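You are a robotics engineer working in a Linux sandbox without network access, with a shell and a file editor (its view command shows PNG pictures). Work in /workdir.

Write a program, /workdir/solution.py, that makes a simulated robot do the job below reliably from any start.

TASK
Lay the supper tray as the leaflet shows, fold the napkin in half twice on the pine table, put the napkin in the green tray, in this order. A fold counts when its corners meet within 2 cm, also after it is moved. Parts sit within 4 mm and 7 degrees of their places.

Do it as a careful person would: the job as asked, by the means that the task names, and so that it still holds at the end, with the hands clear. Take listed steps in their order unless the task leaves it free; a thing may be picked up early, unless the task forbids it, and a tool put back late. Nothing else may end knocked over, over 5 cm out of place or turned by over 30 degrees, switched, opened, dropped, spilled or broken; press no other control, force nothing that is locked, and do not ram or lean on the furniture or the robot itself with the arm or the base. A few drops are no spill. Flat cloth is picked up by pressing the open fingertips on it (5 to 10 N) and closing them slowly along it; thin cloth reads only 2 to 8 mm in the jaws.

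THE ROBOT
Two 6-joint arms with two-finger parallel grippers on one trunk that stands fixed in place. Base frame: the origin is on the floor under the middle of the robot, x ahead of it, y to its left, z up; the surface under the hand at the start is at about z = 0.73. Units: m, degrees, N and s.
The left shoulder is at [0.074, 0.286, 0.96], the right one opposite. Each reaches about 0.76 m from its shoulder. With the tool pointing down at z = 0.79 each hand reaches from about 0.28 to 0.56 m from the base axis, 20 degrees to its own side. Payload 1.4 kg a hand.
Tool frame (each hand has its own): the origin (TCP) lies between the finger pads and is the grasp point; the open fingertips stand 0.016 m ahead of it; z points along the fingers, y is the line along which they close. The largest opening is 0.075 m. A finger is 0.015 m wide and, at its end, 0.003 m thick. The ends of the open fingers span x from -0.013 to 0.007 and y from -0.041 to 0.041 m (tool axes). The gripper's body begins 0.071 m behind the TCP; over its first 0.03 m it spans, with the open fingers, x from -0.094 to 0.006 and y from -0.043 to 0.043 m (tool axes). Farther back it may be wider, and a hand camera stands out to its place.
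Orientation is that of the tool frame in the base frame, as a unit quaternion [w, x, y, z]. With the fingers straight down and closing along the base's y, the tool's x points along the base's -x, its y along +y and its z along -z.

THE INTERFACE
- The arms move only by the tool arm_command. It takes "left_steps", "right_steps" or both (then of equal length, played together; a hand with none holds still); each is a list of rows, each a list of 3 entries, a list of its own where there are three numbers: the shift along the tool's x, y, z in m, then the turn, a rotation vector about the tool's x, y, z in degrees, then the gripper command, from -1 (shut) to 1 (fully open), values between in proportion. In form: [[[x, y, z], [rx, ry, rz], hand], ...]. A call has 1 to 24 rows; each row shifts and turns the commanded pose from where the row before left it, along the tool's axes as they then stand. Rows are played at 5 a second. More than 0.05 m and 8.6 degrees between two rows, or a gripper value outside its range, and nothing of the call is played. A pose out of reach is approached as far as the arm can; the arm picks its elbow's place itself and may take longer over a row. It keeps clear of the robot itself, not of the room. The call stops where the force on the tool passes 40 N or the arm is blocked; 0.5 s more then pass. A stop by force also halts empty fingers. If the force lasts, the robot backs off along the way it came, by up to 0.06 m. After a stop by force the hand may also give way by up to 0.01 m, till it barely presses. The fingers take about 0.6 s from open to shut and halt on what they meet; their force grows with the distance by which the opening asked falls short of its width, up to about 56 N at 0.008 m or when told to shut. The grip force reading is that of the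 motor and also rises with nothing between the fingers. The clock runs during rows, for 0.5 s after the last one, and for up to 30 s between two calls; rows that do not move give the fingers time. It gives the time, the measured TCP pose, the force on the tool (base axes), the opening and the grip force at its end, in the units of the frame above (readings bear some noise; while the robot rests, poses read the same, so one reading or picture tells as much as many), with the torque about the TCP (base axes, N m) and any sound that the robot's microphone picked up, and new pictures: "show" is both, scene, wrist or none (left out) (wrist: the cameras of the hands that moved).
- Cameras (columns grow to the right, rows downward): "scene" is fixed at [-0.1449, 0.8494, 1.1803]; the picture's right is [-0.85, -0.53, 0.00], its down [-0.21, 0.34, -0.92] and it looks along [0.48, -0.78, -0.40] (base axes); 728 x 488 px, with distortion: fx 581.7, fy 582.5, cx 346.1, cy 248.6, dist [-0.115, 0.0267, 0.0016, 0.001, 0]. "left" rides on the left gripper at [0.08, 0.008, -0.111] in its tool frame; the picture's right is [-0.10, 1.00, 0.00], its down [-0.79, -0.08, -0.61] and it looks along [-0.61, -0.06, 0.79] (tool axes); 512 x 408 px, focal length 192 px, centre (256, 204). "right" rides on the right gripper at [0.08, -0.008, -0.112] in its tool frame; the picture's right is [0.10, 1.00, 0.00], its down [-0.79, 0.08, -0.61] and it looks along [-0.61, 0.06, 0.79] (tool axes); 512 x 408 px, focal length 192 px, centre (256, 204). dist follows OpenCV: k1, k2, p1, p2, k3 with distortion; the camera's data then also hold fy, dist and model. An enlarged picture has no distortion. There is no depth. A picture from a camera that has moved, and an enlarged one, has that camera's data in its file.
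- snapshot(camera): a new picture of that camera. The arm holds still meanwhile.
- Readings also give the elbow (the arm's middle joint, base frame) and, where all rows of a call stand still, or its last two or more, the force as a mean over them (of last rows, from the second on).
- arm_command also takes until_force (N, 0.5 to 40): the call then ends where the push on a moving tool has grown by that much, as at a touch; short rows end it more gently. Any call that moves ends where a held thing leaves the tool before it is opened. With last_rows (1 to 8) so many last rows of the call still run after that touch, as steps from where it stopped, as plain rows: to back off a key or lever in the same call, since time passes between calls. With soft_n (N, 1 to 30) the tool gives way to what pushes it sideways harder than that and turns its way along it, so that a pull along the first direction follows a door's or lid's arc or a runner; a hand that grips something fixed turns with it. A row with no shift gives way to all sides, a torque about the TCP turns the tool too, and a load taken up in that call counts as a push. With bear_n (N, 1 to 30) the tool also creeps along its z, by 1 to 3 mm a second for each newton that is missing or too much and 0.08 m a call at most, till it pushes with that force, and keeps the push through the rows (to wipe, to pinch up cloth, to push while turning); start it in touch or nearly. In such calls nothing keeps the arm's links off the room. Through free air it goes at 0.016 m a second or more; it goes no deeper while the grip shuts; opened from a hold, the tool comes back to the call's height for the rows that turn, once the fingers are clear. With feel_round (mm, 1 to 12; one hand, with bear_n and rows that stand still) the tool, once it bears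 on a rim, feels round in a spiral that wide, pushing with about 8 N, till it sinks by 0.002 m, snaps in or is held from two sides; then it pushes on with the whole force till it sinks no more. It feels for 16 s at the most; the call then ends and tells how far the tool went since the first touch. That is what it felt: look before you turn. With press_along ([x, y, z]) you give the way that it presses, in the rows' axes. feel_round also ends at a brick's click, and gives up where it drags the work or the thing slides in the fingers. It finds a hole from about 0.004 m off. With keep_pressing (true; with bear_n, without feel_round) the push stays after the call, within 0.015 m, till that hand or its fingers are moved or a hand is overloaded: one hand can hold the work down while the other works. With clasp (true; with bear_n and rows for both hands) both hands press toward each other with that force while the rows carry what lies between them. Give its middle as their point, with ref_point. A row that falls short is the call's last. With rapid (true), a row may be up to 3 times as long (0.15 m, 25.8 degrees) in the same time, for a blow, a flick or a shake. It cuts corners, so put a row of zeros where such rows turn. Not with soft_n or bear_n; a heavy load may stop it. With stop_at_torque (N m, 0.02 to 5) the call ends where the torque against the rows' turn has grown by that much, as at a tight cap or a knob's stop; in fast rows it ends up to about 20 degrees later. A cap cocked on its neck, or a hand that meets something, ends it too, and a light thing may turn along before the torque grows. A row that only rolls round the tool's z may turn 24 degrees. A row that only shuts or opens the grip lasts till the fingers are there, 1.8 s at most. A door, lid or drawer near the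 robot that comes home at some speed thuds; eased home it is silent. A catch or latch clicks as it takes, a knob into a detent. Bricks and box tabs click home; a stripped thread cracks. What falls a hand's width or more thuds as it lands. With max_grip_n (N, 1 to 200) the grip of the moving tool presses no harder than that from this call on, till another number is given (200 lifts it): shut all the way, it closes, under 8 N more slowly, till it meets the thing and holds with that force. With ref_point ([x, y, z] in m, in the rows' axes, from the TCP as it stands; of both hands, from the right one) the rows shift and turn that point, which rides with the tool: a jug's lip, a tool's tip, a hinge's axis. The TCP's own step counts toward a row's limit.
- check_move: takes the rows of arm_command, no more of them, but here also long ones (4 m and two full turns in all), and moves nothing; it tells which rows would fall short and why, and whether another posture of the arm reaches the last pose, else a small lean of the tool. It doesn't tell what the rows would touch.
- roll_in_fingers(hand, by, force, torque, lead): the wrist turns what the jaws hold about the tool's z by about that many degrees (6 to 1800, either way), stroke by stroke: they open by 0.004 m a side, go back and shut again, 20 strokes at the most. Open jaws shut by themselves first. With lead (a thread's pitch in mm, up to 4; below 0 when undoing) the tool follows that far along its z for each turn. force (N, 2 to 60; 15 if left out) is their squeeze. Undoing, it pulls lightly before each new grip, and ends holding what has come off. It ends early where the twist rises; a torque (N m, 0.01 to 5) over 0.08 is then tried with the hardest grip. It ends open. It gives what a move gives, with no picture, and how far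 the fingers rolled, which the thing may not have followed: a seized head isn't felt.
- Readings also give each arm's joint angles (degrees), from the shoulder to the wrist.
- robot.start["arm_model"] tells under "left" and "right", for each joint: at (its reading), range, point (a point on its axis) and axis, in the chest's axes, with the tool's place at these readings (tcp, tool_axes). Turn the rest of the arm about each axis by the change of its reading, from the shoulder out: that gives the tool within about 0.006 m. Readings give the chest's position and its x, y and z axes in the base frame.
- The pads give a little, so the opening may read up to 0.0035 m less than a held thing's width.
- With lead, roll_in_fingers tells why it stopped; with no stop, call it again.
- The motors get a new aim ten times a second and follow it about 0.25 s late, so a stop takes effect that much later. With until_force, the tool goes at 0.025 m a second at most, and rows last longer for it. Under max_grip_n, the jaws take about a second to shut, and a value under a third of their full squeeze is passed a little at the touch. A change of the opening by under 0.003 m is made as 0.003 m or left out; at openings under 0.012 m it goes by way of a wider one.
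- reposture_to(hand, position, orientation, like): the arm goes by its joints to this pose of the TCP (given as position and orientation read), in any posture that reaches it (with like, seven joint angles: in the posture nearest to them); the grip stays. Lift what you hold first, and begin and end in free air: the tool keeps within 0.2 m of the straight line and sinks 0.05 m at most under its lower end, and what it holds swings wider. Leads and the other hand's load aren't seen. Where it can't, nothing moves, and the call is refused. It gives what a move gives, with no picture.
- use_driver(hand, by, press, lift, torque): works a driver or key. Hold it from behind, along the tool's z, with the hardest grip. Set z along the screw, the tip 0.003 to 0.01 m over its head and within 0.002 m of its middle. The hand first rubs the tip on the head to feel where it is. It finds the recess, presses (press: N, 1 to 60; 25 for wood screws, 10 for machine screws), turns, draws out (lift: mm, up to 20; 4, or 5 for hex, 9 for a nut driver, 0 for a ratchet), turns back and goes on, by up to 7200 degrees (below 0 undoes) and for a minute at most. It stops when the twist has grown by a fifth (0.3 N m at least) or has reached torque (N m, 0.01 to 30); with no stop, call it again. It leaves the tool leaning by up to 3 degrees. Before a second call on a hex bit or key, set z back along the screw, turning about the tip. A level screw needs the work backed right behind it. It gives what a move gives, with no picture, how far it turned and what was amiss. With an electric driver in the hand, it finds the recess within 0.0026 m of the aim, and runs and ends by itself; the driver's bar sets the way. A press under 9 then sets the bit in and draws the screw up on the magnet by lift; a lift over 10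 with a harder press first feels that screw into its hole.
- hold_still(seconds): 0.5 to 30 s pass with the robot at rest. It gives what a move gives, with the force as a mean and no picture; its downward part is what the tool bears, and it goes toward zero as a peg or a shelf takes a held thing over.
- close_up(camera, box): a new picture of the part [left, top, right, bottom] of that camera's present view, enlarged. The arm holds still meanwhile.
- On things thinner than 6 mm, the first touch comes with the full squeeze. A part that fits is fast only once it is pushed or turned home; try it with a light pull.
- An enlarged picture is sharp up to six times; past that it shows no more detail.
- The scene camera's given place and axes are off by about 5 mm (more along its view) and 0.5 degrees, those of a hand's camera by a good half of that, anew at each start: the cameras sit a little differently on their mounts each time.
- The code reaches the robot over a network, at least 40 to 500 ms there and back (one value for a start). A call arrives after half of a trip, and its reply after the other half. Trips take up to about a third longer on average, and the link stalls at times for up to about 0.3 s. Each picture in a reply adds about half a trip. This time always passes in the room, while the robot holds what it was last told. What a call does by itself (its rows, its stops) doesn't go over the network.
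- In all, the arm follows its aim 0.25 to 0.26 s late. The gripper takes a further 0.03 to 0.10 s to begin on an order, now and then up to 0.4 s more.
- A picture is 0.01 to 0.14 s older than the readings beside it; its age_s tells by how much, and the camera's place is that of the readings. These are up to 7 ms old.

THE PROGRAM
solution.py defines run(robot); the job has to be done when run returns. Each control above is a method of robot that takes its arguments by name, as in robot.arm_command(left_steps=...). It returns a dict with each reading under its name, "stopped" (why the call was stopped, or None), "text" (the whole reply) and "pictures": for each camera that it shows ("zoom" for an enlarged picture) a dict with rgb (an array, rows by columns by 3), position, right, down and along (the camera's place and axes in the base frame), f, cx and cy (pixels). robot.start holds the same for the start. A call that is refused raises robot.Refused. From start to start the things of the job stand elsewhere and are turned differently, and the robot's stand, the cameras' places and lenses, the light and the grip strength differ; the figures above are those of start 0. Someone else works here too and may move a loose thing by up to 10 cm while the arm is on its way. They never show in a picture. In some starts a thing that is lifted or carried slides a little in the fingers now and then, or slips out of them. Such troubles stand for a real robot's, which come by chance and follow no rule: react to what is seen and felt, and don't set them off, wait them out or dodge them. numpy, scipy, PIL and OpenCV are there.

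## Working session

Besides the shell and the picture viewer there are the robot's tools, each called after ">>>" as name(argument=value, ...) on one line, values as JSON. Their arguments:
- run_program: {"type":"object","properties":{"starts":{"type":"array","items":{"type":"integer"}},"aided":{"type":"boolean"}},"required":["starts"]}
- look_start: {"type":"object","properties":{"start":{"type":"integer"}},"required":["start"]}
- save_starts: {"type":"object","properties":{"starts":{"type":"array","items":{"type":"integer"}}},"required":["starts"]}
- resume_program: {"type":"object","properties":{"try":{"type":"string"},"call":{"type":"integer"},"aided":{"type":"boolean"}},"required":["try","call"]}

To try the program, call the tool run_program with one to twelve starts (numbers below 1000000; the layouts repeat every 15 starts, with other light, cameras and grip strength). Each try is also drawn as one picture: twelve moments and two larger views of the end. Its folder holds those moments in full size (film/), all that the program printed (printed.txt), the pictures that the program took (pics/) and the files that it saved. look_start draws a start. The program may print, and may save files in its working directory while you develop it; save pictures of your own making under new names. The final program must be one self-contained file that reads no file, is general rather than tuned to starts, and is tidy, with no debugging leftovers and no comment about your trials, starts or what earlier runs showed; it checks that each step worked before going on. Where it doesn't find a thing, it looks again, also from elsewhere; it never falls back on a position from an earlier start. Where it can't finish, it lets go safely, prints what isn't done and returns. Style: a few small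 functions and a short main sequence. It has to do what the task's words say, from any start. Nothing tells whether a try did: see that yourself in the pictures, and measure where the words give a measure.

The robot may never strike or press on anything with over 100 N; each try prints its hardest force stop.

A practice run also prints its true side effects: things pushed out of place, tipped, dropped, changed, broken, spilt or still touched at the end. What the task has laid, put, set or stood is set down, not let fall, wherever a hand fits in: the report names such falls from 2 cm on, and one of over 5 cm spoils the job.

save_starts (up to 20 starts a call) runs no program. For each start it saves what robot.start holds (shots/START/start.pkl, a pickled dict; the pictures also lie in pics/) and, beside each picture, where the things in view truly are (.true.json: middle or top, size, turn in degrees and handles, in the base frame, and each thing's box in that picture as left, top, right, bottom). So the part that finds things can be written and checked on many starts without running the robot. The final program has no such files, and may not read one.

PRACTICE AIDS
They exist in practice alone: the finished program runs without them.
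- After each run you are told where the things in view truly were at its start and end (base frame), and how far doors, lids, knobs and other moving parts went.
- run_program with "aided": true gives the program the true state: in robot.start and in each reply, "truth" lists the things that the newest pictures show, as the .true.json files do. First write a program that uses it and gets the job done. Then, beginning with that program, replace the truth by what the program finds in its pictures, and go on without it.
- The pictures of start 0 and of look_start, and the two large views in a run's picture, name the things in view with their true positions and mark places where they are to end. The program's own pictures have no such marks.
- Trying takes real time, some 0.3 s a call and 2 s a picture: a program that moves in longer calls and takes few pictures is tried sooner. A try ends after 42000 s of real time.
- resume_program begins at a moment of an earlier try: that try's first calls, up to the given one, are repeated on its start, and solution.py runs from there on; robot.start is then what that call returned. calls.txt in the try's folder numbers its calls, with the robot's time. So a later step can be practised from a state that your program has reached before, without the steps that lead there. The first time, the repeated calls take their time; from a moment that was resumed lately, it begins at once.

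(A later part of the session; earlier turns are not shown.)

```bash
cd /workdir; cat src/j_folding.py src/k_main.py
```

```text
# ---------------------------------------------------------------- folding the napkin

def extent(values):
    if len(values) < 10:
        raise Failed("the napkin's edge is not in sight")
    return np.quantile(values, (0.002, 0.998))


def ends_of(view, frame, height=0.0):
    """Where the napkin begins and ends along this frame's y axis."""
    x, y = cloth_points(from_above(view, TABLE + height), frame).T
    TRACE("NOTE ends", np.round(extent(y[np.abs(x) < 0.02]) * 1e3))  # DEV
    return extent(y[np.abs(x) < 0.02])


def side_of(view, frame):
    """Of the napkin's side at this frame's origin: where it begins and ends along x, and where it lies along y."""
    x, y = cloth_points(from_above(view), frame).T
    outward = y * view.arm.side
    near, far = extent(x[(outward < -0.02) & (outward > -0.06)])
    TRACE("side", view.arm.hand, round(near * 1e3), round(far * 1e3))  # DEV
    return near, far, view.arm.side * extent(outward[np.abs(x) < 0.03])[1]


def pinch_fold_line(arms, frame):
    """Pinch up a ridge across the napkin's middle, one hand at each side; the hands' axes."""
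    wide, narrow, force, inset, ridge = 0.053, 0.022, 9, 0.016, 0.021
    sides = {arm: frame @ pose((0, arm.side * NAPKIN / 2, 0)) for arm in arms}
    spots = {arm: apply(side, (0, -arm.side * inset, CLOTH)) for arm, side in sides.items()}
    axes = {arm: reaching(arm, [spot, spot + HOVER * UP],
                          [frame[:3, :3] @ pointing(-arm.side * yaw, tilt)
                           for yaw in (90, 82, 74) for tilt in range(5, 36, 5)], wide) for arm, spot in spots.items()}
    targets, rucked = {}, {}
    for arm, view in hover({arm: tips_at(spots[arm], axes[arm]) for arm in arms}, wide).items():
        near, far, edge = side_of(view, sides[arm])
        if abs(edge) > 0.025 or abs(near + far) > 0.06:
            spread_napkin(arms, True)
            raise Failed("the napkin's side is not where it was seen")
        targets[arm] = tips_at(apply(sides[arm], ((near + far) / 2 + 0.0015, edge - arm.side * inset, CLOTH)), axes[arm])
        if not -0.012 < far - near - NAPKIN < 0.016:
            rucked[arm] = targets[arm]
    if rucked:
        smooth(rucked)
        spread_napkin(arms, True)
        raise Failed("the napkin does not lie flat under the hands")
    press(targets, force)
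    for arm in arms:
        feel_height(arm, CLOTH)
    rub(targets, narrow)
    TRACE("napkin", "gathered")  # DEV
    ease_off(targets, 0.005, 0.011)
    reply = shut(arms, 0.009, show="wrist")
    TRACE("napkin", "pinched")  # DEV
    beyond = [side_of(look(arm, reply), pose(tip(arm) + arm.side * inset * frame[:3, 1], frame[:3, :3]))[1]
              for arm in arms]
    if np.abs(NAPKIN / 2 - ridge - np.array(beyond)).max() > 0.008 or not all(0.0004 < a.opening < 0.004 for a in arms):
        smooth(targets)
        raise Failed("the fingers do not hold the napkin's middle line")
    return {arm: frame[:3, :3].T @ axes[arm] for arm in arms}


def rub(targets, opening):
    """Slowly close or open the fingers while they press at these poses."""
    stroke({arm: [(target, width, arm.load) for width in np.linspace(arm.asked, opening, 7)[1:]]
            for arm, target in targets.items()})


def smooth(targets):
    """Draw a ridge flat by opening the fingers while they press on either side of it."""
    grip(list(targets), 0.032)
    press(targets, 9)
    rub(targets, WIDE)
    TRACE("napkin", "smoothed")  # DEV
    ease_off(targets, 0.01, 0.03, HOVER)


def place_for_strip(arm):
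    """Where the napkin is to lie after its first fold: beyond the tray, its left end in easy reach of this arm."""
    def strain(middles, yaw):
        wrist = middles + (apply(flat_pose(0, 0, 0, yaw), (-0.085, 0.14, 0)) - arm.chain.points[0])[:2]
        too_far = np.maximum(np.linalg.norm(wrist, axis=1) - 0.455, 0)
        return (0.0004 * yaw) ** 2 + 0.015 * (middles[:, 1] - wish[1, 3]) ** 2 + 0.013 * too_far ** 2

    gaps = {"green tray": 0.05, "tray": 0.022, "stand": 0.025, "leaflet": 0.005}
    wish = flat_pose(arm.estimate.get("tray")[0] + 0.22, -0.125)
    return free_place(arm.estimate, (0.1, NAPKIN / 2), gaps, wish, strain)[0]


def fold_across(arms):
    """The first fold: lift the napkin by its middle line and lay it down with both halves trailing."""
    estimate, frame, place = arms[0].estimate, spread_napkin(arms), place_for_strip(arms[1])
    TRACE("NOTE strip", np.round(place[:2, 3] - [estimate.get("tray")[0], 0], 3), round(yaw_of(place[:3, 0])))  # DEV
    axes = pinch_fold_line(arms, frame)
    half = np.linalg.norm(tip(arms[0]) - tip(arms[1])) / 2 + 0.001
    hem = apply(place, np.linspace((0.1, -half, 0.005), (0.1, half, 0.005), 9))
    run = np.clip(min(box_gaps(estimate, hem + 0.05 * UP, ["leaflet"]).min() - 0.045,
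                      0.66 - np.linalg.norm((hem[0] - arms[1].chain.points[0])[:2])), 0, 0.04)
    TRACE("NOTE strip", "run", round(run * 1e3))  # DEV

    def station(arm, base, x, height, lean):
        point = apply(base, (x, arm.side * half, height))
        leans = sorted(range(0, 61, 5), key=lambda other: abs(other - lean))
        return tips_at(point, reaching(arm, [point], [base[:3, :3] @ leaned(axes[arm], AHEAD, a) for a in leans], 0))

    move({arm: [shifted(arm.tool(), 0.04 * UP), station(arm, frame, 0, 0.175, 10),
                station(arm, place, 0.1 + run, 0.17, 40)] for arm in arms}, step=0.02)
    check_held(arms)
    # On this arc the cloth stays taut, so its hems trail and can't buckle under.
    way = [(0.095 + run, 0.15, 40), (0.0, 0.128, 40), (-0.052, 0.085, 35), (-0.078, 0.035, 25), (-0.09, 0.012, 25)]
    move({arm: [station(arm, place, *stop) for stop in way] for arm in arms}, step=0.02)
    check_held(arms)
    move({arm: [shifted(arm.tool(), (-0.002, 0, 0.004))] for arm in arms}, opening=0.016)
    move({arm: [shifted(arm.tool(), by) for by in ((-0.006, 0, 0.025), (0, 0, 0.075))] for arm in arms}, step=0.015)
    expect_napkin(arms, place[:3, 3])


def scoop_end(arm, end):
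    """Gather both layers at this frame's origin: one finger holds them down, the other sweeps in from the table."""
    wide, narrow, force, depth = 0.052, 0.022, 6, 0.044
    axes = reaching(arm, [apply(end, (0, -0.02, height)) for height in (0, HOVER)],
                    [end[:3, :3] @ pointing(0, tilt) for tilt in range(20, 36, 2)], wide)

    def sweep(opening):
        rolled = leaned(axes, -end[:3, 1], np.degrees(step / opening))
        return finger_at(apply(end, (0, -depth, 2 * CLOTH)), rolled, -end[:3, 1], opening)

    # A thin hold means that the cloth slid away under the inner finger, so that finger is then set lower.
    for step, thinnest in ((0.002, 0.00205), (0.001, 0.0018), (0.0014, 0.0014)):
        end = end @ pose(ends_of(hover({arm: sweep(wide)}, wide)[arm], end)[1] * LEFT)
        press({arm: sweep(wide)}, force)
        feel_height(arm, CLOTH)
        TRACE("tips", arm)  # DEV
        stroke({arm: [(sweep(opening), opening, force) for opening in np.linspace(wide, narrow, 8)[1:]]})
        ease_off({arm: advanced(arm.tool(), 0.3 * difference(arm.tool(), sweep(narrow)))}, 0.004, 0.008)
        TRACE("tips", arm)  # DEV
        shut([arm], 0.007)
        TRACE("tips", arm)  # DEV
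        TRACE("picture0", arm)  # DEV
        TRACE("napkin", "scooped")  # DEV
        if thinnest < arm.opening < 0.004:
            return axes
        grip([arm], narrow, 2)
        move({arm: [shifted(arm.tool(), HOVER * UP)]}, step=0.012)
    raise Failed("the fingers do not hold the two layers neatly")


def find_folded(arms, shares, within):
    """The frame of the napkin, which should be folded to these shares of its depth and width."""
    corners, model = find_napkin(arms)[0], SQUARE * (*shares, 0) * NAPKIN / 2
    frame = frame_of(corners, model)
    if np.linalg.norm(corners - apply(frame, model), axis=1).max() > within:
        raise Failed("the napkin's corners do not meet")
    return frame


def fold_along(arms):
    """The second fold: roll the strip's left end over to its right end, low above the cloth, and stroke it out."""
    left, right = arms
    strip = find_folded(arms, (0.48, 1), 0.02)
    TRACE("napkin", "FOLD1")  # DEV
    move({left: [lookout(0.3, 0.2, 1.02, -10, 15)]})
    axes = scoop_end(right, strip @ pose((0, NAPKIN / 2, 0)))
    end = strip @ pose((0.007, -NAPKIN / 2, 0))
    last = reaching(right, [apply(end, (0, y, 0.01)) for y in (-0.02, 0.04)],
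                    [end[:3, :3] @ pointing(0, tilt) for tilt in (20, 25, 30, 15)], 0.016)

    def station(y, height):
        point, share = apply(end, (0, y, height)), np.interp(y, (0.12, 0.25), (1, 0))
        return tips_at(point, reaching(right, [point], [turn(share * turn_of(last @ axes.T)) @ axes], 0))

    way = [(0.277, 0.032), (0.242, 0.045), (0.12, 0.045), (0.08, 0.045)]
    for stops in (way, way[-1:], way[-1:]):
        reply = move({right: [station(*stop) for stop in stops]}, step=0.012, show="wrist")
        check_held([right])
        slid = ends_of(look(right, reply), end)[0]
        end = end @ pose(slid * LEFT)
        if slid > -0.012:
            break
    move({right: [station(0.0455, 0.045), station(0.0335, 0.018)]}, step=0.012)
    TRACE("napkin", "down")  # DEV
    move({right: [station(0.0315, 0.013)]}, step=0.006, opening=0.016)
    move({right: [station(-0.0225, 0.011), station(-0.0225, 0.05), station(0.02, 0.10)]}, step=0.012)
    TRACE("scene", apply(end, (0, 0.08, 0)), 0.14)  # DEV
    expect_napkin(arms, apply(end, (0, NAPKIN / 4, 0)))


def crease(arm, edge):
    """Press the fold at this frame's origin flat, so that it can't roll when it is gripped."""
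    def target(x):
        point = apply(edge, (x, -0.02, 4 * CLOTH))
        choices = [edge[:3, :3] @ pointing(0, tilt) for tilt in (10, 15, 20, 25, 30, 35, 5)]
        return {arm: tips_at(point, reaching(arm, [point, point + HOVER * UP], choices, 0.014))}

    edge = edge @ pose(ends_of(hover(target(0), 0.014)[arm], edge, 0.008)[1] * LEFT)
    for x in (0.04, -0.04, 0):
        move({arm: [shifted(target(x)[arm], 0.04 * UP)]})
        press(target(x), 8)
        TRACE("tips", arm)  # DEV
        ease_off(target(x), 0.01, 0.025, 0.04)
    TRACE("tips", arm)  # DEV


def take_by_fold(arm, edge):
    """Slide one finger under the fold at this frame's origin and shut the other on it; the hand's tilt."""
    wide, lift, outward = 0.04, 0.027, edge[:3, 1]
    axes = reaching(arm, [apply(edge, (0, y, z)) for y, z in ((-0.03, 0.02), (0, 0.02), (0, 0.02 + HOVER))],
                    [edge[:3, :3] @ leaned(pointing(0, tilt), -LEFT, lean)
                     for lean in (58, 52, 45) for tilt in range(5, 41, 5)], wide)

    def below(y, height=0.002, opening=wide, flatter=0):
        return finger_at(apply(edge, (0, y, height)), leaned(axes, -outward, flatter), outward, opening)

    more = next((more for more in (8, 4) if ease_of(arm, below(-0.008, lift, 0, more), 0) > 0.7), 0)
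    TRACE("NOTE more", more)  # DEV
    for depth in (0.019, 0.029, 0.036):    # a fold that has no overhang gets one when its foot is pushed in
        fold = ends_of(hover({arm: below(0.012)}, wide)[arm], edge, 0.008)[1]
        if abs(fold) > 0.03:
            raise Failed("the fold is not where it was seen")
        press({arm: below(fold + 0.01)}, 2.5)
        felt = (arm.tool() - below(0))[2, 3]
        stroke({arm: [(below(fold + y, felt + 0.002), wide, 0.3) for y in np.linspace(0.01, -depth - 0.003, 6)]})
        TRACE("drift", "under", {arm: below(fold - depth, felt + 0.002)})  # DEV
        TRACE("tips", arm)  # DEV
        # The better the jaws are in line with the cloth, the less they roll its outer layer round the fold.
        rows = [(0.008, wide, more / 2)] + [(lift - 0.3 * width, width, more) for width in np.linspace(wide, 0, 7)]
        stroke({arm: [(below(fold - depth, felt + height, width, flatter), width, 0) for height, width, flatter in rows]})
        TRACE("tips", arm)  # DEV
        TRACE("HELD", round(arm.opening * 1e3, 1))  # DEV
        TRACE("napkin", "held")  # DEV
        if holding(arm):
            return np.degrees(np.arcsin(edge[:3, 0] @ axes[:, 2]))
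    raise Failed("the fingers do not get hold of the fold")


def draw_into_tray(arm, tilt):
    """Draw the napkin over the green tray's rim, its open end trailing, and lay it down inside."""
    green = arm.estimate.where("green tray")

    def station(y, height, lean):
        for ahead, back, raised in itertools.product((0, 0.01, 0.025), range(0, 41, 8), (0, 12, 24)):
            axes = green[:3, :3] @ leaned(pointing(0, tilt - back), -LEFT, lean - raised)
            target = tips_at(apply(green, (ahead, y, height)), axes)
            if ease_of(arm, target, 0.016) > 0.6 and allowed(arm, [shifted(target, -0.005 * AHEAD)], arm.asked):
                TRACE("station", ahead, back, raised)  # DEV
                return target
        raise Failed("the green tray is out of reach")

    move({arm: [shifted(arm.tool(), (0, 0.02, 0.03))]}, step=0.012)
    for stop in [(-0.17, 0.075, 42), (-0.07, 0.065, 42), (0, 0.055, 42), (0.066, 0.04, 30), (0.07, 0.025, 25)]:
        move({arm: [station(*stop)]}, step=0.016)
        check_held([arm])
    TRACE("scene", tip(arm) - (0, 0.06, 0.02), 0.17)  # DEV
    TRACE("napkin", "carried")  # DEV
    grip([arm], 0.016, 2)
    for stop in [(0.1, 0.07, 25), (0.08, 0.13, 12)]:
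        move({arm: [station(*stop)]}, step=0.02)


def put_away(arms):
    """Crease the napkin's last fold, take it there and put it in the green tray."""
    left, right = arms
    edge = find_folded(arms, (0.48, 0.51), 0.027) @ pose(NAPKIN / 4 * LEFT)
    TRACE("napkin", "FOLD2")  # DEV
    crease(right, edge)
    TRACE("napkin", "creased")  # DEV
    move({right: [shifted(right.tool(), (-0.035, 0, 0.065)), lookout(0.33, -0.33, 0.95, 20, 5)]})
    TRACE("scene", edge[:3, 3], 0.12)  # DEV
    draw_into_tray(left, take_by_fold(left, edge))
    inside = np.abs(cloth_points(overview(arms), left.estimate.where("green tray"))).max(axis=1) < GREEN_HALF + 0.01
    TRACE("NOTE inside", round(inside.mean(), 3), len(inside))  # DEV
    TRACE("scene", left.estimate.get("green tray")[:3], 0.14)  # DEV
    TRACE("napkin", "TRAY")  # DEV
    if inside.mean() < 0.95:
        raise Failed("the napkin is not inside the green tray")


# ---------------------------------------------------------------- the job

def leave_cloth(arms):
    """Open the fingers and raise the hands that are near the table."""
    rows = {}
    for arm in arms:
        if tip(arm)[2] < CLEAR:
            arm.load, eased = 0.0, advanced(arm.aim, difference(arm.aim, arm.reading) / 2)
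            rows[arm] = [(eased, arm.asked)] + [(shifted(arm.reading, height * UP), max(arm.asked, 0.02))
                                                for height in (0.003, 0.006, 0.02, 0.04, 0.06)]
    if rows:
        play(rows)


def attempt(step, arms):
    """Do a step with the napkin, and try again if it fails."""
    for tries_left in reversed(range(6)):
        try:
            return step(arms)
        except Failed as trouble:
            leave_cloth(arms)
            if not tries_left:
                raise
            print(f"Trying again: {trouble}")


def lay_tray(arms):
    left, right = arms
    move({left: [lookout(0.33, 0.4, 0.93, 0)]})
    search(right, list(VESSELS))
    for name in VESSELS:
        lay(right, name, seen=True)
    travel(right, shifted(right.tool(), HOVER * UP), WIDE)
    expect_napkin(arms, sum(left.estimate.get(name)[:3] for name in TRAYS) / 2 + 0.12 * AHEAD)
    attempt(spread_napkin, arms)    # it may cover a chopstick
    move({left: [shifted(left.tool(), 0.05 * LEFT), lookout(0.33, 0.4, 0.93, 0)]})
    for name in STICKS:
        lay(right, name)
    for tries in range(6):
        square_sticks(right)
        wrong = misplaced(right, min(0.0034 + 0.0002 * tries, 0.004))
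        TRACE("final", right)  # DEV
        if not wrong:
            return
        for name in wrong:
            if tries % 3 == 2 or not in_place(right.estimate, name, 0.0034, across=0.5):
                lay(right, name, seen=True)
    raise Failed(f"the {wrong[0]} is not in its place")


def run(robot):
    estimate = Estimate()
    arms = [Arm(robot, hand, estimate) for hand in HANDS]
    TRACE("arms", arms)  # DEV
    undone = ["laying the tray", "the first fold", "the second fold", "putting the napkin in the green tray"]
    try:
        survey(arms)
        lay_tray(arms)
        for step in (fold_across, fold_along, put_away):
            undone.pop(0)
            attempt(step, arms)
    except (Failed, robot.Refused) as trouble:
        print(f"Not done: {', '.join(undone)} ({trouble})")
        for arm in arms:
            with contextlib.suppress(robot.Refused):
                let_go(arm)
```

>>> resume_program(try="036_start190", call=254, aided=true)

```text
start 190: the program ran to its end; ended at 351 s after 19 calls; force stops 0; side effects: su napkin is still touched; picture: runs/045_start190/film.png
truly, at the start (base frame, m): rice bowl middle [0.601, -0.277, 0.757], turned 127.0 degrees; relish dish middle [0.547, -0.458, 0.743], turned 118.0 degrees; tea cup middle [0.65, -0.457, 0.759], turned 7.0 degrees; long chopstick middle [0.338, -0.084, 0.747], turned 94.0 degrees; long chopstick middle [0.376, -0.081, 0.747], turned 94.0 degrees; napkin middle [0.521, -0.045, 0.735], its own corners [[0.669, -0.227, 0.731], [0.698, 0.095, 0.731], [0.385, 0.123, 0.751], [0.356, -0.188, 0.741]], 100% lying open; pine table top [0.648, -0.11, 0.73], turned 90.0 degrees; basket top [0.413, 0.197, 0.735], turned -92.0 degrees; chopstick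 stand middle [0.357, -0.082, 0.736], turned -86.0 degrees; supper tray middle [0.383, -0.385, 0.742], turned -90.0 degrees; green tray middle [0.413, 0.197, 0.745], turned -92.0 degrees
truly, at the end (base frame, m): rice bowl middle [0.406, -0.308, 0.762], turned 131.0 degrees; relish dish middle [0.413, -0.402, 0.748], turned 104.0 degrees; tea cup middle [0.414, -0.478, 0.764], turned -8.0 degrees; long chopstick middle [0.323, -0.387, 0.753], turned 90.0 degrees; long chopstick middle [0.333, -0.386, 0.753], turned 90.0 degrees; napkin middle [0.546, -0.142, 0.734], its own corners [[0.661, -0.296, 0.731], [0.59, 0.02, 0.731], [0.552, 0.039, 0.732], [0.657, -0.266, 0.731]], 50% lying open; pine table top [0.648, -0.11, 0.73], turned 90.0 degrees; basket top [0.413, 0.197, 0.735], turned -92.0 degrees; chopstick stand middle [0.357, -0.082, 0.736], turned -86.0 degrees; supper tray middle [0.383, -0.385, 0.742], turned -90.0 degrees; green tray middle [0.413, 0.197, 0.745], turned -92.0 degrees; supper tray leaflet middle [0.84, -0.162, 0.863], turned -91.0 degrees
```

```bash
cd /workdir; cat dev/e26.py; cat dev/head.py
```

```text
def main(r):
    arms, k = resume(r)
    for a in arms: a.asked = 0.0
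    frame = flat_pose(*((tip(arms[0]) + tip(arms[1])) / 2)[:2], TABLE, yaw_of(tip(arms[0]) - tip(arms[1])) - 90)
    axes = {m: frame[:3, :3].T @ m.tool()[:3, :3] for m in arms}
    estimate, place = arms[0].estimate, place_for_strip(arms[1])
    half = np.linalg.norm(tip(arms[0]) - tip(arms[1])) / 2 + 0.001
    hem = apply(place, np.linspace((0.1, -half, 0.005), (0.1, half, 0.005), 9))
    run = np.clip(min(box_gaps(estimate, hem + 0.05 * UP, ["leaflet"]).min() - 0.045, 0.66 - np.linalg.norm((hem[0] - arms[1].chain.points[0])[:2])), 0, 0.04)
    def station(arm, base, x, height, lean):
        point = apply(base, (x, arm.side * half, height))
        leans = sorted(range(0, 61, 5), key=lambda other: abs(other - lean))
        return tips_at(point, reaching(arm, [point], [base[:3, :3] @ leaned(axes[arm], AHEAD, a) for a in leans], 0))
    def report(tag):
        TRACE('scene', (tip(arms[0]) + tip(arms[1])) / 2 - 0.02 * UP + 0.05 * AHEAD, 0.22)
        c = apply(np.linalg.inv(place), r.T['napkin']['own_corners']) * 1e3
        print('RESULT', tag, 'c2-c1', np.round(c[2] - c[1]), 'c3-c0', np.round(c[3] - c[0]), 'c0', np.round(c[0]), 'c1', np.round(c[1]))
    way = [(0.095 + run, 0.15, 40), (0.0, 0.128, 40), (-0.052, 0.085, 35), (-0.078, 0.035, 25), (-0.09, 0.012, 25)]
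    old = [(0.09 + run, 0.15, 40), (0.0, 0.10, 40), (-0.062, 0.03, 25), (-0.09, 0.012, 25)]
    for pause, name in VARIANTS:
        move({arm: [shifted(arm.tool(), 0.04 * UP), station(arm, frame, 0, 0.175, 10), station(arm, place, 0.1 + run, 0.17, 40)] for arm in arms}, step=0.02)
        if pause: report('hang')
        move({arm: [station(arm, place, *stop) for stop in (old if name == 'old' else way)] for arm in arms}, step=0.02)
        report((pause, name))
VARIANTS = [(0, 'new'), (1, 'new'), (0, 'new'), (0, 'old'), (0, 'new'), (0, 'old')]


# ================================================================ dev harness
import sys, pickle, time, traceback, base64, zlib
np.set_printoptions(linewidth=200, suppress=True, precision=4)
A = np.array
class Rec:
    def __init__(s, robot):
        s.r = robot; s.start = robot.start; s.Refused = robot.Refused; s.log = [('start', {}, robot.start, None)]; s.last = dict(robot.start); s.arms = []; s.T = {}; s.note(robot.start); s.extra = {}; s.t0 = time.time()
    def note(s, r):
        st = [t for t in r.get('truth') or [] if t['name'] == 'long chopstick']
        if st: s.T['sticks'] = st
        for t in r.get('truth') or []: s.T[t['name']] = t
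    def state(s):
        if not s.arms: return None
        e = s.arms[0].estimate
        return pickle.dumps((e.__dict__, [{k: v for k, v in a.__dict__.items() if k not in ('robot', 'estimate', 'chain')} for a in s.arms], s.extra))
    def __getattr__(s, n):
        def f(**k):
            st = s.state()
            if time.time() - s.t0 > 2700: raise RuntimeError('wall time')
            r = getattr(s.r, n)(**k); s.last.update(r); s.note(r)
            q = dict(r); q['pictures'] = {c: {**p, 'rgb': cv2.imencode('.jpg', p['rgb'], [cv2.IMWRITE_JPEG_QUALITY, 94, cv2.IMWRITE_JPEG_SAMPLING_FACTOR, cv2.IMWRITE_JPEG_SAMPLING_FACTOR_444])[1].ravel()} for c, p in (r.get('pictures') or {}).items()}
            s.log.append((n, k, q, st))
            o = {a: b for a, b in k.items() if not a.endswith('_steps') and b != 'none'}
            if 't' in r and n != 'snapshot':
                print('#%d t=%.1f' % (len(s.log) - 1, r['t']), o or '', r.get('stopped') or '', *['%s%d %s F%s o=%.1f g=%.0f' % (h[0], len(k[h + '_steps']), np.round(r[h + '_position'], 3), r[h + '_force'], r[h + '_opening'] * 1e3, r[h + '_grip_force']) for h in HANDS if h + '_steps' in k])
            elif n == 'check_move': 'fall short' in r['text'] and print('#%d' % (len(s.log) - 1), r['text'][:110])
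            else: print('#%d' % (len(s.log) - 1), n, o)
            return r
        return f
REC = [None]
def TRACE(kind, *a):
    if kind == 'fit':
        view, name, mean, points, pixels, found, matched, res = a
        d = difference(view.arm.tool(), view.arm.tool(mean=mean)); e = view.arm.estimate
        print('   fit', view.arm.hand[0], name, len(found), int(found.sum()), int(matched), round(float(np.median(abs(res))), 2), 'arm', np.round(d[:3] * 1e3, 1), np.round(np.degrees(d[3:]), 1), 'at', np.round(e.get(name, mean)[:3], 4), np.round(np.degrees(e.get(name, mean)[3:]), 1))
    elif kind == 'final':
        for n in PLACES: print('FINAL', end=''); TRACE('error', a[0], n)
        print()
    elif kind == 'picture0': a[0].robot.snapshot(camera=a[0].hand)
    elif kind == 'arms': REC[0].arms = a[0]
    elif kind == 'picture': a[0].robot.snapshot(camera=a[0].hand); TRACE('error', *a)
    elif kind == 'error':
        arm, n = a; e = arm.estimate; T = REC[0].T
        if 'supper tray' not in T: return
        tr = T['supper tray']; W = np.linalg.inv(flat_pose(*tr['centre'][:2], TABLE, tr['yaw'] + 90)); L = np.linalg.inv(e.where('tray')) @ e.where(n)
        h = VESSELS[n].height / 2 if n in VESSELS else 0; c = apply(L, [0, 0, h])
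        t = T[n] if n in VESSELS else min(T['sticks'], key=lambda t: np.linalg.norm(apply(W, t['centre']) - c))
        print('   ERR', n, 'est-true', np.round((c - apply(W, t['centre'])) * 1e3, 1), 'true-place', np.round((apply(W, t['centre']) - PLACES[n] - UP * h) * 1e3, 1), 'tilt', round(lean_of(L), 1), t.get('tilt'), 'yaw', round(yaw_of(L[:3, 0]), 1), t.get('yaw'))
    elif kind == 'drift': print('   drift', a[0], *['%s%s' % ((d[:3] * 1e3).round(1), np.degrees(d[3:]).round(1)) for d in (difference(g, m.tool()) for m, g in a[1].items())])
    elif kind == 'tips': a[0].robot.close_up(camera=a[0].hand, box=[126, 70, 386, 278])
    elif kind == 'napkin':
        t = REC[0].T.get('napkin')
        if t: print('  napkin', a[0], t['own_corners'], t['top_z'], t['lies_open'])
    elif kind == 'corners':
        t = REC[0].T.get('napkin'); print('   corners', (a[0][:, :2] * 1e3).round().astype(int).tolist(), *[(np.array(x) * 1).tolist() for x in a[1:]])
        if t: print('  napkin seen', t['own_corners'], t['top_z'], t['lies_open'])
    elif kind == 'caught':
        T = REC[0].T
        if 'napkin' in T: g = T['green tray']; print('   NOTE caught', np.round(apply(np.linalg.inv(flat_pose(*g['centre'][:2], TABLE, g['yaw'] + 90)), T['napkin']['own_corners'][2]) * 1e3), g['centre'], g['yaw'], g.get('tilt'))
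    elif kind == 'scene': scene_zoom(*a)
    elif kind == 'truth':
        for n in a:
            t = REC[0].T.get(n)
            for t in (t if isinstance(t, list) else [t] if t else []): print('   TRUTH', n, {k: v for k, v in t.items() if k not in ('name', 'box', 'size', 'corners')})
    else: print('  ', kind, *a)
def scene_zoom(p, w):
    r = REC[0]; c = r.start['pictures']['scene']; d = A(p) - c['position']
    x, y = d @ c['right'] / (d @ c['along']), d @ c['down'] / (d @ c['along']); s = 1 + c['dist'][0] * (x * x + y * y)
    u = A([c['f'] * x * s + c['cx'], c['f'] * y * s + c['cy']]); h = w * c['f'] / np.linalg.norm(d); H, W = c['rgb'].shape[:2]
    try: r.close_up(camera='scene', box=[int(max(0, u[0] - h)), int(max(0, u[1] - h * .67)), int(min(W, u[0] + h)), int(min(H, u[1] + h * .67))])
    except r.Refused as e: print(e)
def resume(rec):
    now = rec.start; k = min(BLOBS, key=lambda k: np.linalg.norm(np.r_[now['left_position'], now['right_position']] - BLOBS[k][0]))
    start, state, T = pickle.loads(zlib.decompress(base64.b64decode(BLOBS[k][1]))); rec.start = start; rec.T = {**T, **rec.T}; rec.log[0] = ('start', {}, {**start, 'truth': list(T.values())}, None)
    e, arms_state, rec.extra = pickle.loads(state); est = Estimate(); arms = [Arm(rec, h, est) for h in HANDS]; est.__dict__.update(e)
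    for a, d in zip(arms, arms_state): a.__dict__.update(d); a.aim = a.reading; a.load = 0; a.asked = a.opening * (a.opening > .009)
    rec.arms = arms
    return arms, k
_run = globals().get('run')
def run(robot):
    sys.stdout = open('out.txt', 'w', buffering=1)
    rec = REC[0] = Rec(robot); t0 = time.time(); c0 = time.process_time()
    try: (globals().get('main') or _run)(rec)
    except Exception: traceback.print_exc(file=sys.stdout)
    finally: pickle.dump(rec.log, open('log.pkl', 'wb')); print('wall', time.time() - t0, 'cpu', time.process_time() - c0)
```

```bash
cd /workdir; ls runs | tail -3; grep RESULT runs/045_start*/out.txt
```

```text
043_start220
044_start220
045_start190
RESULT (0, 'new') c2-c1 [-28.  24.   1.] c3-c0 [-1. 27.  0.] c0 [  54. -174.    1.] c1 [ 44. 149.   1.]
RESULT hang c2-c1 [-29.  22.   6.] c3-c0 [-19.  25.  -5.] c0 [ 137. -170.   29.] c1 [131. 151.  41.]
RESULT (1, 'new') c2-c1 [-31.  24.   1.] c3-c0 [-2. 28.  0.] c0 [  54. -174.    1.] c1 [ 45. 150.   1.]
RESULT (0, 'new') c2-c1 [-28.  24.   1.] c3-c0 [-0. 28.  0.] c0 [  51. -174.    1.] c1 [ 44. 149.   1.]
RESULT (0, 'old') c2-c1 [-31.  27.   0.] c3-c0 [ 3. 30.  0.] c0 [  52. -179.    1.] c1 [ 50. 145.   1.]
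RESULT (0, 'new') c2-c1 [-34.  27.   1.] c3-c0 [ 3. 31.  0.] c0 [  52. -176.    1.] c1 [ 48. 148.   1.]
RESULT (0, 'old') c2-c1 [-33.  27.   1.] c3-c0 [ 2. 30.  0.] c0 [  51. -177.    1.] c1 [ 47. 146.   1.]
```

>>> resume_program(try="038_start197", call=220, aided=true)

```text
start 197: the program ran to its end; ended at 381 s after 19 calls; force stops 0; side effects: su napkin is still touched; picture: runs/046_start197/film.png
truly, at the start (base frame, m): rice bowl middle [0.527, -0.211, 0.757], turned 98.0 degrees; relish dish middle [0.48, -0.416, 0.743], turned 88.0 degrees; tea cup middle [0.563, -0.382, 0.759], turned 96.0 degrees; long chopstick middle [0.27, -0.046, 0.747], turned 100.0 degrees; long chopstick middle [0.308, -0.04, 0.747], turned 100.0 degrees; napkin middle [0.457, 0.002, 0.736], its own corners [[0.628, -0.159, 0.731], [0.611, 0.164, 0.732], [0.297, 0.149, 0.75], [0.314, -0.163, 0.755]], 98% lying open; pine table top [0.598, -0.06, 0.73], turned 90.0 degrees; basket top [0.368, 0.228, 0.735], turned -87.0 degrees; chopstick stand middle [0.289, -0.043, 0.736], turned -80.0 degrees; supper tray middle [0.333, -0.335, 0.742], turned -90.0 degrees; green tray middle [0.368, 0.228, 0.745], turned -87.0 degrees
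truly, at the end (base frame, m): rice bowl middle [0.355, -0.257, 0.762], turned 99.0 degrees; relish dish middle [0.363, -0.351, 0.748], turned 89.0 degrees; tea cup middle [0.363, -0.431, 0.764], turned 96.0 degrees; long chopstick middle [0.271, -0.335, 0.753], turned 90.0 degrees; long chopstick middle [0.281, -0.336, 0.753], turned 90.0 degrees; napkin middle [0.523, -0.138, 0.732], its own corners [[0.613, -0.295, 0.731], [0.585, 0.023, 0.732], [0.585, 0.027, 0.731], [0.577, -0.29, 0.731]], 51% lying open; pine table top [0.598, -0.06, 0.73], turned 90.0 degrees; supper tray middle [0.333, -0.335, 0.742], turned -90.0 degrees; chopstick stand middle [0.289, -0.043, 0.736], turned -80.0 degrees; green tray middle [0.368, 0.228, 0.745], turned -87.0 degrees; supper tray leaflet middle [0.777, -0.142, 0.863], turned -74.0 degrees
```

```bash
cd /workdir; grep RESULT runs/046_start*/out.txt; grep -n "napkin" runs/036_start190/out.txt | cut -c1-220 | tail -22; grep -n "napkin\|side\|HELD" runs/038_start197/out.txt | cut -c1-220 | sed -n 1,30p
```

```text
RESULT (0, 'new') c2-c1 [-2.  2. -2.] c3-c0 [-7.  3. -1.] c0 [  62. -170.    2.] c1 [ 65. 152.   3.]
RESULT hang c2-c1 [-21.  -1.  -6.] c3-c0 [-13.   3.   3.] c0 [ 108. -166.   23.] c1 [119. 156.  25.]
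RESULT (1, 'new') c2-c1 [-1.  3. -2.] c3-c0 [-6.  4. -1.] c0 [  61. -169.    2.] c1 [ 64. 153.   3.]
RESULT (0, 'new') c2-c1 [-1.  3. -1.] c3-c0 [-5.  4. -1.] c0 [  62. -168.    2.] c1 [ 64. 154.   2.]
RESULT (0, 'old') c2-c1 [ 0.  3. -1.] c3-c0 [-35.   8.   0.] c0 [  62. -166.    1.] c1 [ 65. 153.   2.]
RESULT (0, 'new') c2-c1 [-4.  4. -1.] c3-c0 [-35.  10.  -1.] c0 [  60. -166.    2.] c1 [ 66. 151.   2.]
RESULT (0, 'old') c2-c1 [ 0.  4. -1.] c3-c0 [-35.   9.   0.] c0 [  62. -168.    1.] c1 [ 67. 151.   2.]
285:  napkin seen [[0.669, -0.227, 0.731], [0.698, 0.095, 0.731], [0.385, 0.123, 0.751], [0.356, -0.188, 0.741]] 0.768 1.0
303:  napkin seen [[0.728, -0.242, 0.731], [0.718, 0.078, 0.731], [0.415, 0.084, 0.731], [0.406, -0.24, 0.731]] 0.745 1.0
493:  napkin seen [[0.728, -0.242, 0.731], [0.718, 0.078, 0.731], [0.415, 0.084, 0.731], [0.406, -0.24, 0.731]] 0.745 1.0
509:  napkin seen [[0.728, -0.242, 0.731], [0.718, 0.078, 0.731], [0.415, 0.084, 0.731], [0.406, -0.24, 0.731]] 0.745 1.0
528:  napkin seen [[0.736, -0.246, 0.731], [0.725, 0.076, 0.731], [0.403, 0.069, 0.731], [0.414, -0.247, 0.731]] 0.733 1.0
530:Trying again: the napkin does not lie flat under the hands
537:  napkin seen [[0.736, -0.246, 0.731], [0.725, 0.076, 0.731], [0.403, 0.069, 0.731], [0.414, -0.247, 0.731]] 0.733 1.0
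552:  napkin gathered [[0.72, -0.246, 0.731], [0.707, 0.077, 0.731], [0.42, 0.073, 0.731], [0.427, -0.247, 0.731]] 0.745 0.95
559:  napkin pinched [[0.712, -0.252, 0.731], [0.715, 0.072, 0.731], [0.432, 0.081, 0.731], [0.436, -0.24, 0.731]] 0.753 0.9
587:  napkin seen [[0.662, -0.296, 0.731], [0.597, 0.021, 0.731], [0.555, 0.039, 0.732], [0.657, -0.267, 0.731]] 0.746 0.55
588:  napkin FOLD1 [[0.662, -0.296, 0.731], [0.597, 0.021, 0.731], [0.555, 0.039, 0.732], [0.657, -0.267, 0.731]] 0.746 0.55
605:  napkin scooped [[0.662, -0.287, 0.731], [0.595, 0.024, 0.746], [0.546, 0.024, 0.733], [0.655, -0.259, 0.731]] 0.752 0.52
617:  napkin down [[0.662, -0.288, 0.731], [0.658, -0.27, 0.758], [0.61, -0.232, 0.754], [0.655, -0.26, 0.731]] 0.772 0.27
631:  napkin seen [[0.662, -0.287, 0.731], [0.664, -0.276, 0.732], [0.623, -0.28, 0.757], [0.655, -0.259, 0.731]] 0.762 0.27
632:  napkin FOLD2 [[0.662, -0.287, 0.731], [0.664, -0.276, 0.732], [0.623, -0.28, 0.757], [0.655, -0.259, 0.731]] 0.762 0.27
667:  napkin creased [[0.66, -0.284, 0.731], [0.662, -0.272, 0.732], [0.622, -0.277, 0.754], [0.653, -0.256, 0.731]] 0.762 0.27
683:  napkin held [[0.661, -0.29, 0.731], [0.662, -0.278, 0.732], [0.623, -0.278, 0.755], [0.654, -0.262, 0.731]] 0.761 0.27
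696:  napkin carried [[0.483, 0.105, 0.736], [0.486, 0.116, 0.738], [0.457, 0.12, 0.748], [0.48, 0.129, 0.736]] 0.764 0.27
709:  napkin TRAY [[0.483, 0.105, 0.736], [0.486, 0.116, 0.738], [0.457, 0.119, 0.747], [0.48, 0.129, 0.736]] 0.76 0.28
231:  napkin seen [[0.628, -0.159, 0.731], [0.611, 0.164, 0.732], [0.297, 0.149, 0.75], [0.314, -0.163, 0.755]] 0.764 0.98
250:  napkin seen [[0.649, -0.173, 0.731], [0.62, 0.143, 0.731], [0.304, 0.113, 0.731], [0.334, -0.199, 0.751]] 0.751 0.99
267:  napkin seen [[0.659, -0.169, 0.731], [0.624, 0.148, 0.731], [0.307, 0.112, 0.731], [0.341, -0.197, 0.746]] 0.746 1.0
457:  napkin seen [[0.659, -0.169, 0.731], [0.624, 0.148, 0.731], [0.307, 0.112, 0.731], [0.341, -0.197, 0.746]] 0.746 1.0
465:   side left -164 155
466:   side right -161 160
471:  napkin gathered [[0.641, -0.175, 0.731], [0.606, 0.146, 0.731], [0.322, 0.117, 0.731], [0.356, -0.197, 0.748]] 0.749 0.92
477:   HELD [1.7, 1.7] [10.3, 11.4]
478:  napkin pinched [[0.64, -0.174, 0.731], [0.602, 0.147, 0.731], [0.32, 0.114, 0.731], [0.363, -0.197, 0.746]] 0.749 0.9
480:   side left -146 140
482:   side right -146 140
506:  napkin seen [[0.615, -0.295, 0.731], [0.585, 0.024, 0.732], [0.585, 0.025, 0.731], [0.576, -0.292, 0.731]] 0.748 0.51
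507:  napkin FOLD1 [[0.615, -0.295, 0.731], [0.585, 0.024, 0.732], [0.585, 0.025, 0.731], [0.576, -0.292, 0.731]] 0.748 0.51
523:   HELD [2.6] [8.0]
526:  napkin scooped [[0.616, -0.285, 0.731], [0.571, 0.031, 0.731], [0.572, 0.031, 0.731], [0.577, -0.285, 0.731]] 0.755 0.48
538:  napkin down [[0.615, -0.289, 0.731], [0.585, -0.201, 0.747], [0.586, -0.199, 0.745], [0.576, -0.285, 0.731]] 0.774 0.26
552:  napkin seen [[0.615, -0.289, 0.731], [0.625, -0.29, 0.731], [0.623, -0.279, 0.732], [0.576, -0.285, 0.731]] 0.753 0.28
553:  napkin FOLD2 [[0.615, -0.289, 0.731], [0.625, -0.29, 0.731], [0.623, -0.279, 0.732], [0.576, -0.285, 0.731]] 0.753 0.28
588:  napkin creased [[0.616, -0.284, 0.731], [0.623, -0.284, 0.732], [0.623, -0.271, 0.732], [0.577, -0.282, 0.731]] 0.75 0.27
604:   HELD 2.3
605:  napkin held [[0.616, -0.284, 0.731], [0.623, -0.284, 0.731], [0.626, -0.267, 0.732], [0.577, -0.282, 0.731]] 0.755 0.27
618:  napkin carried [[0.45, 0.162, 0.736], [0.457, 0.166, 0.736], [0.461, 0.187, 0.737], [0.41, 0.162, 0.736]] 0.766 0.27
629:   NOTE inside 1.0 7126
631:  napkin TRAY [[0.45, 0.162, 0.736], [0.457, 0.166, 0.736], [0.462, 0.187, 0.737], [0.41, 0.162, 0.736]] 0.762 0.28
```

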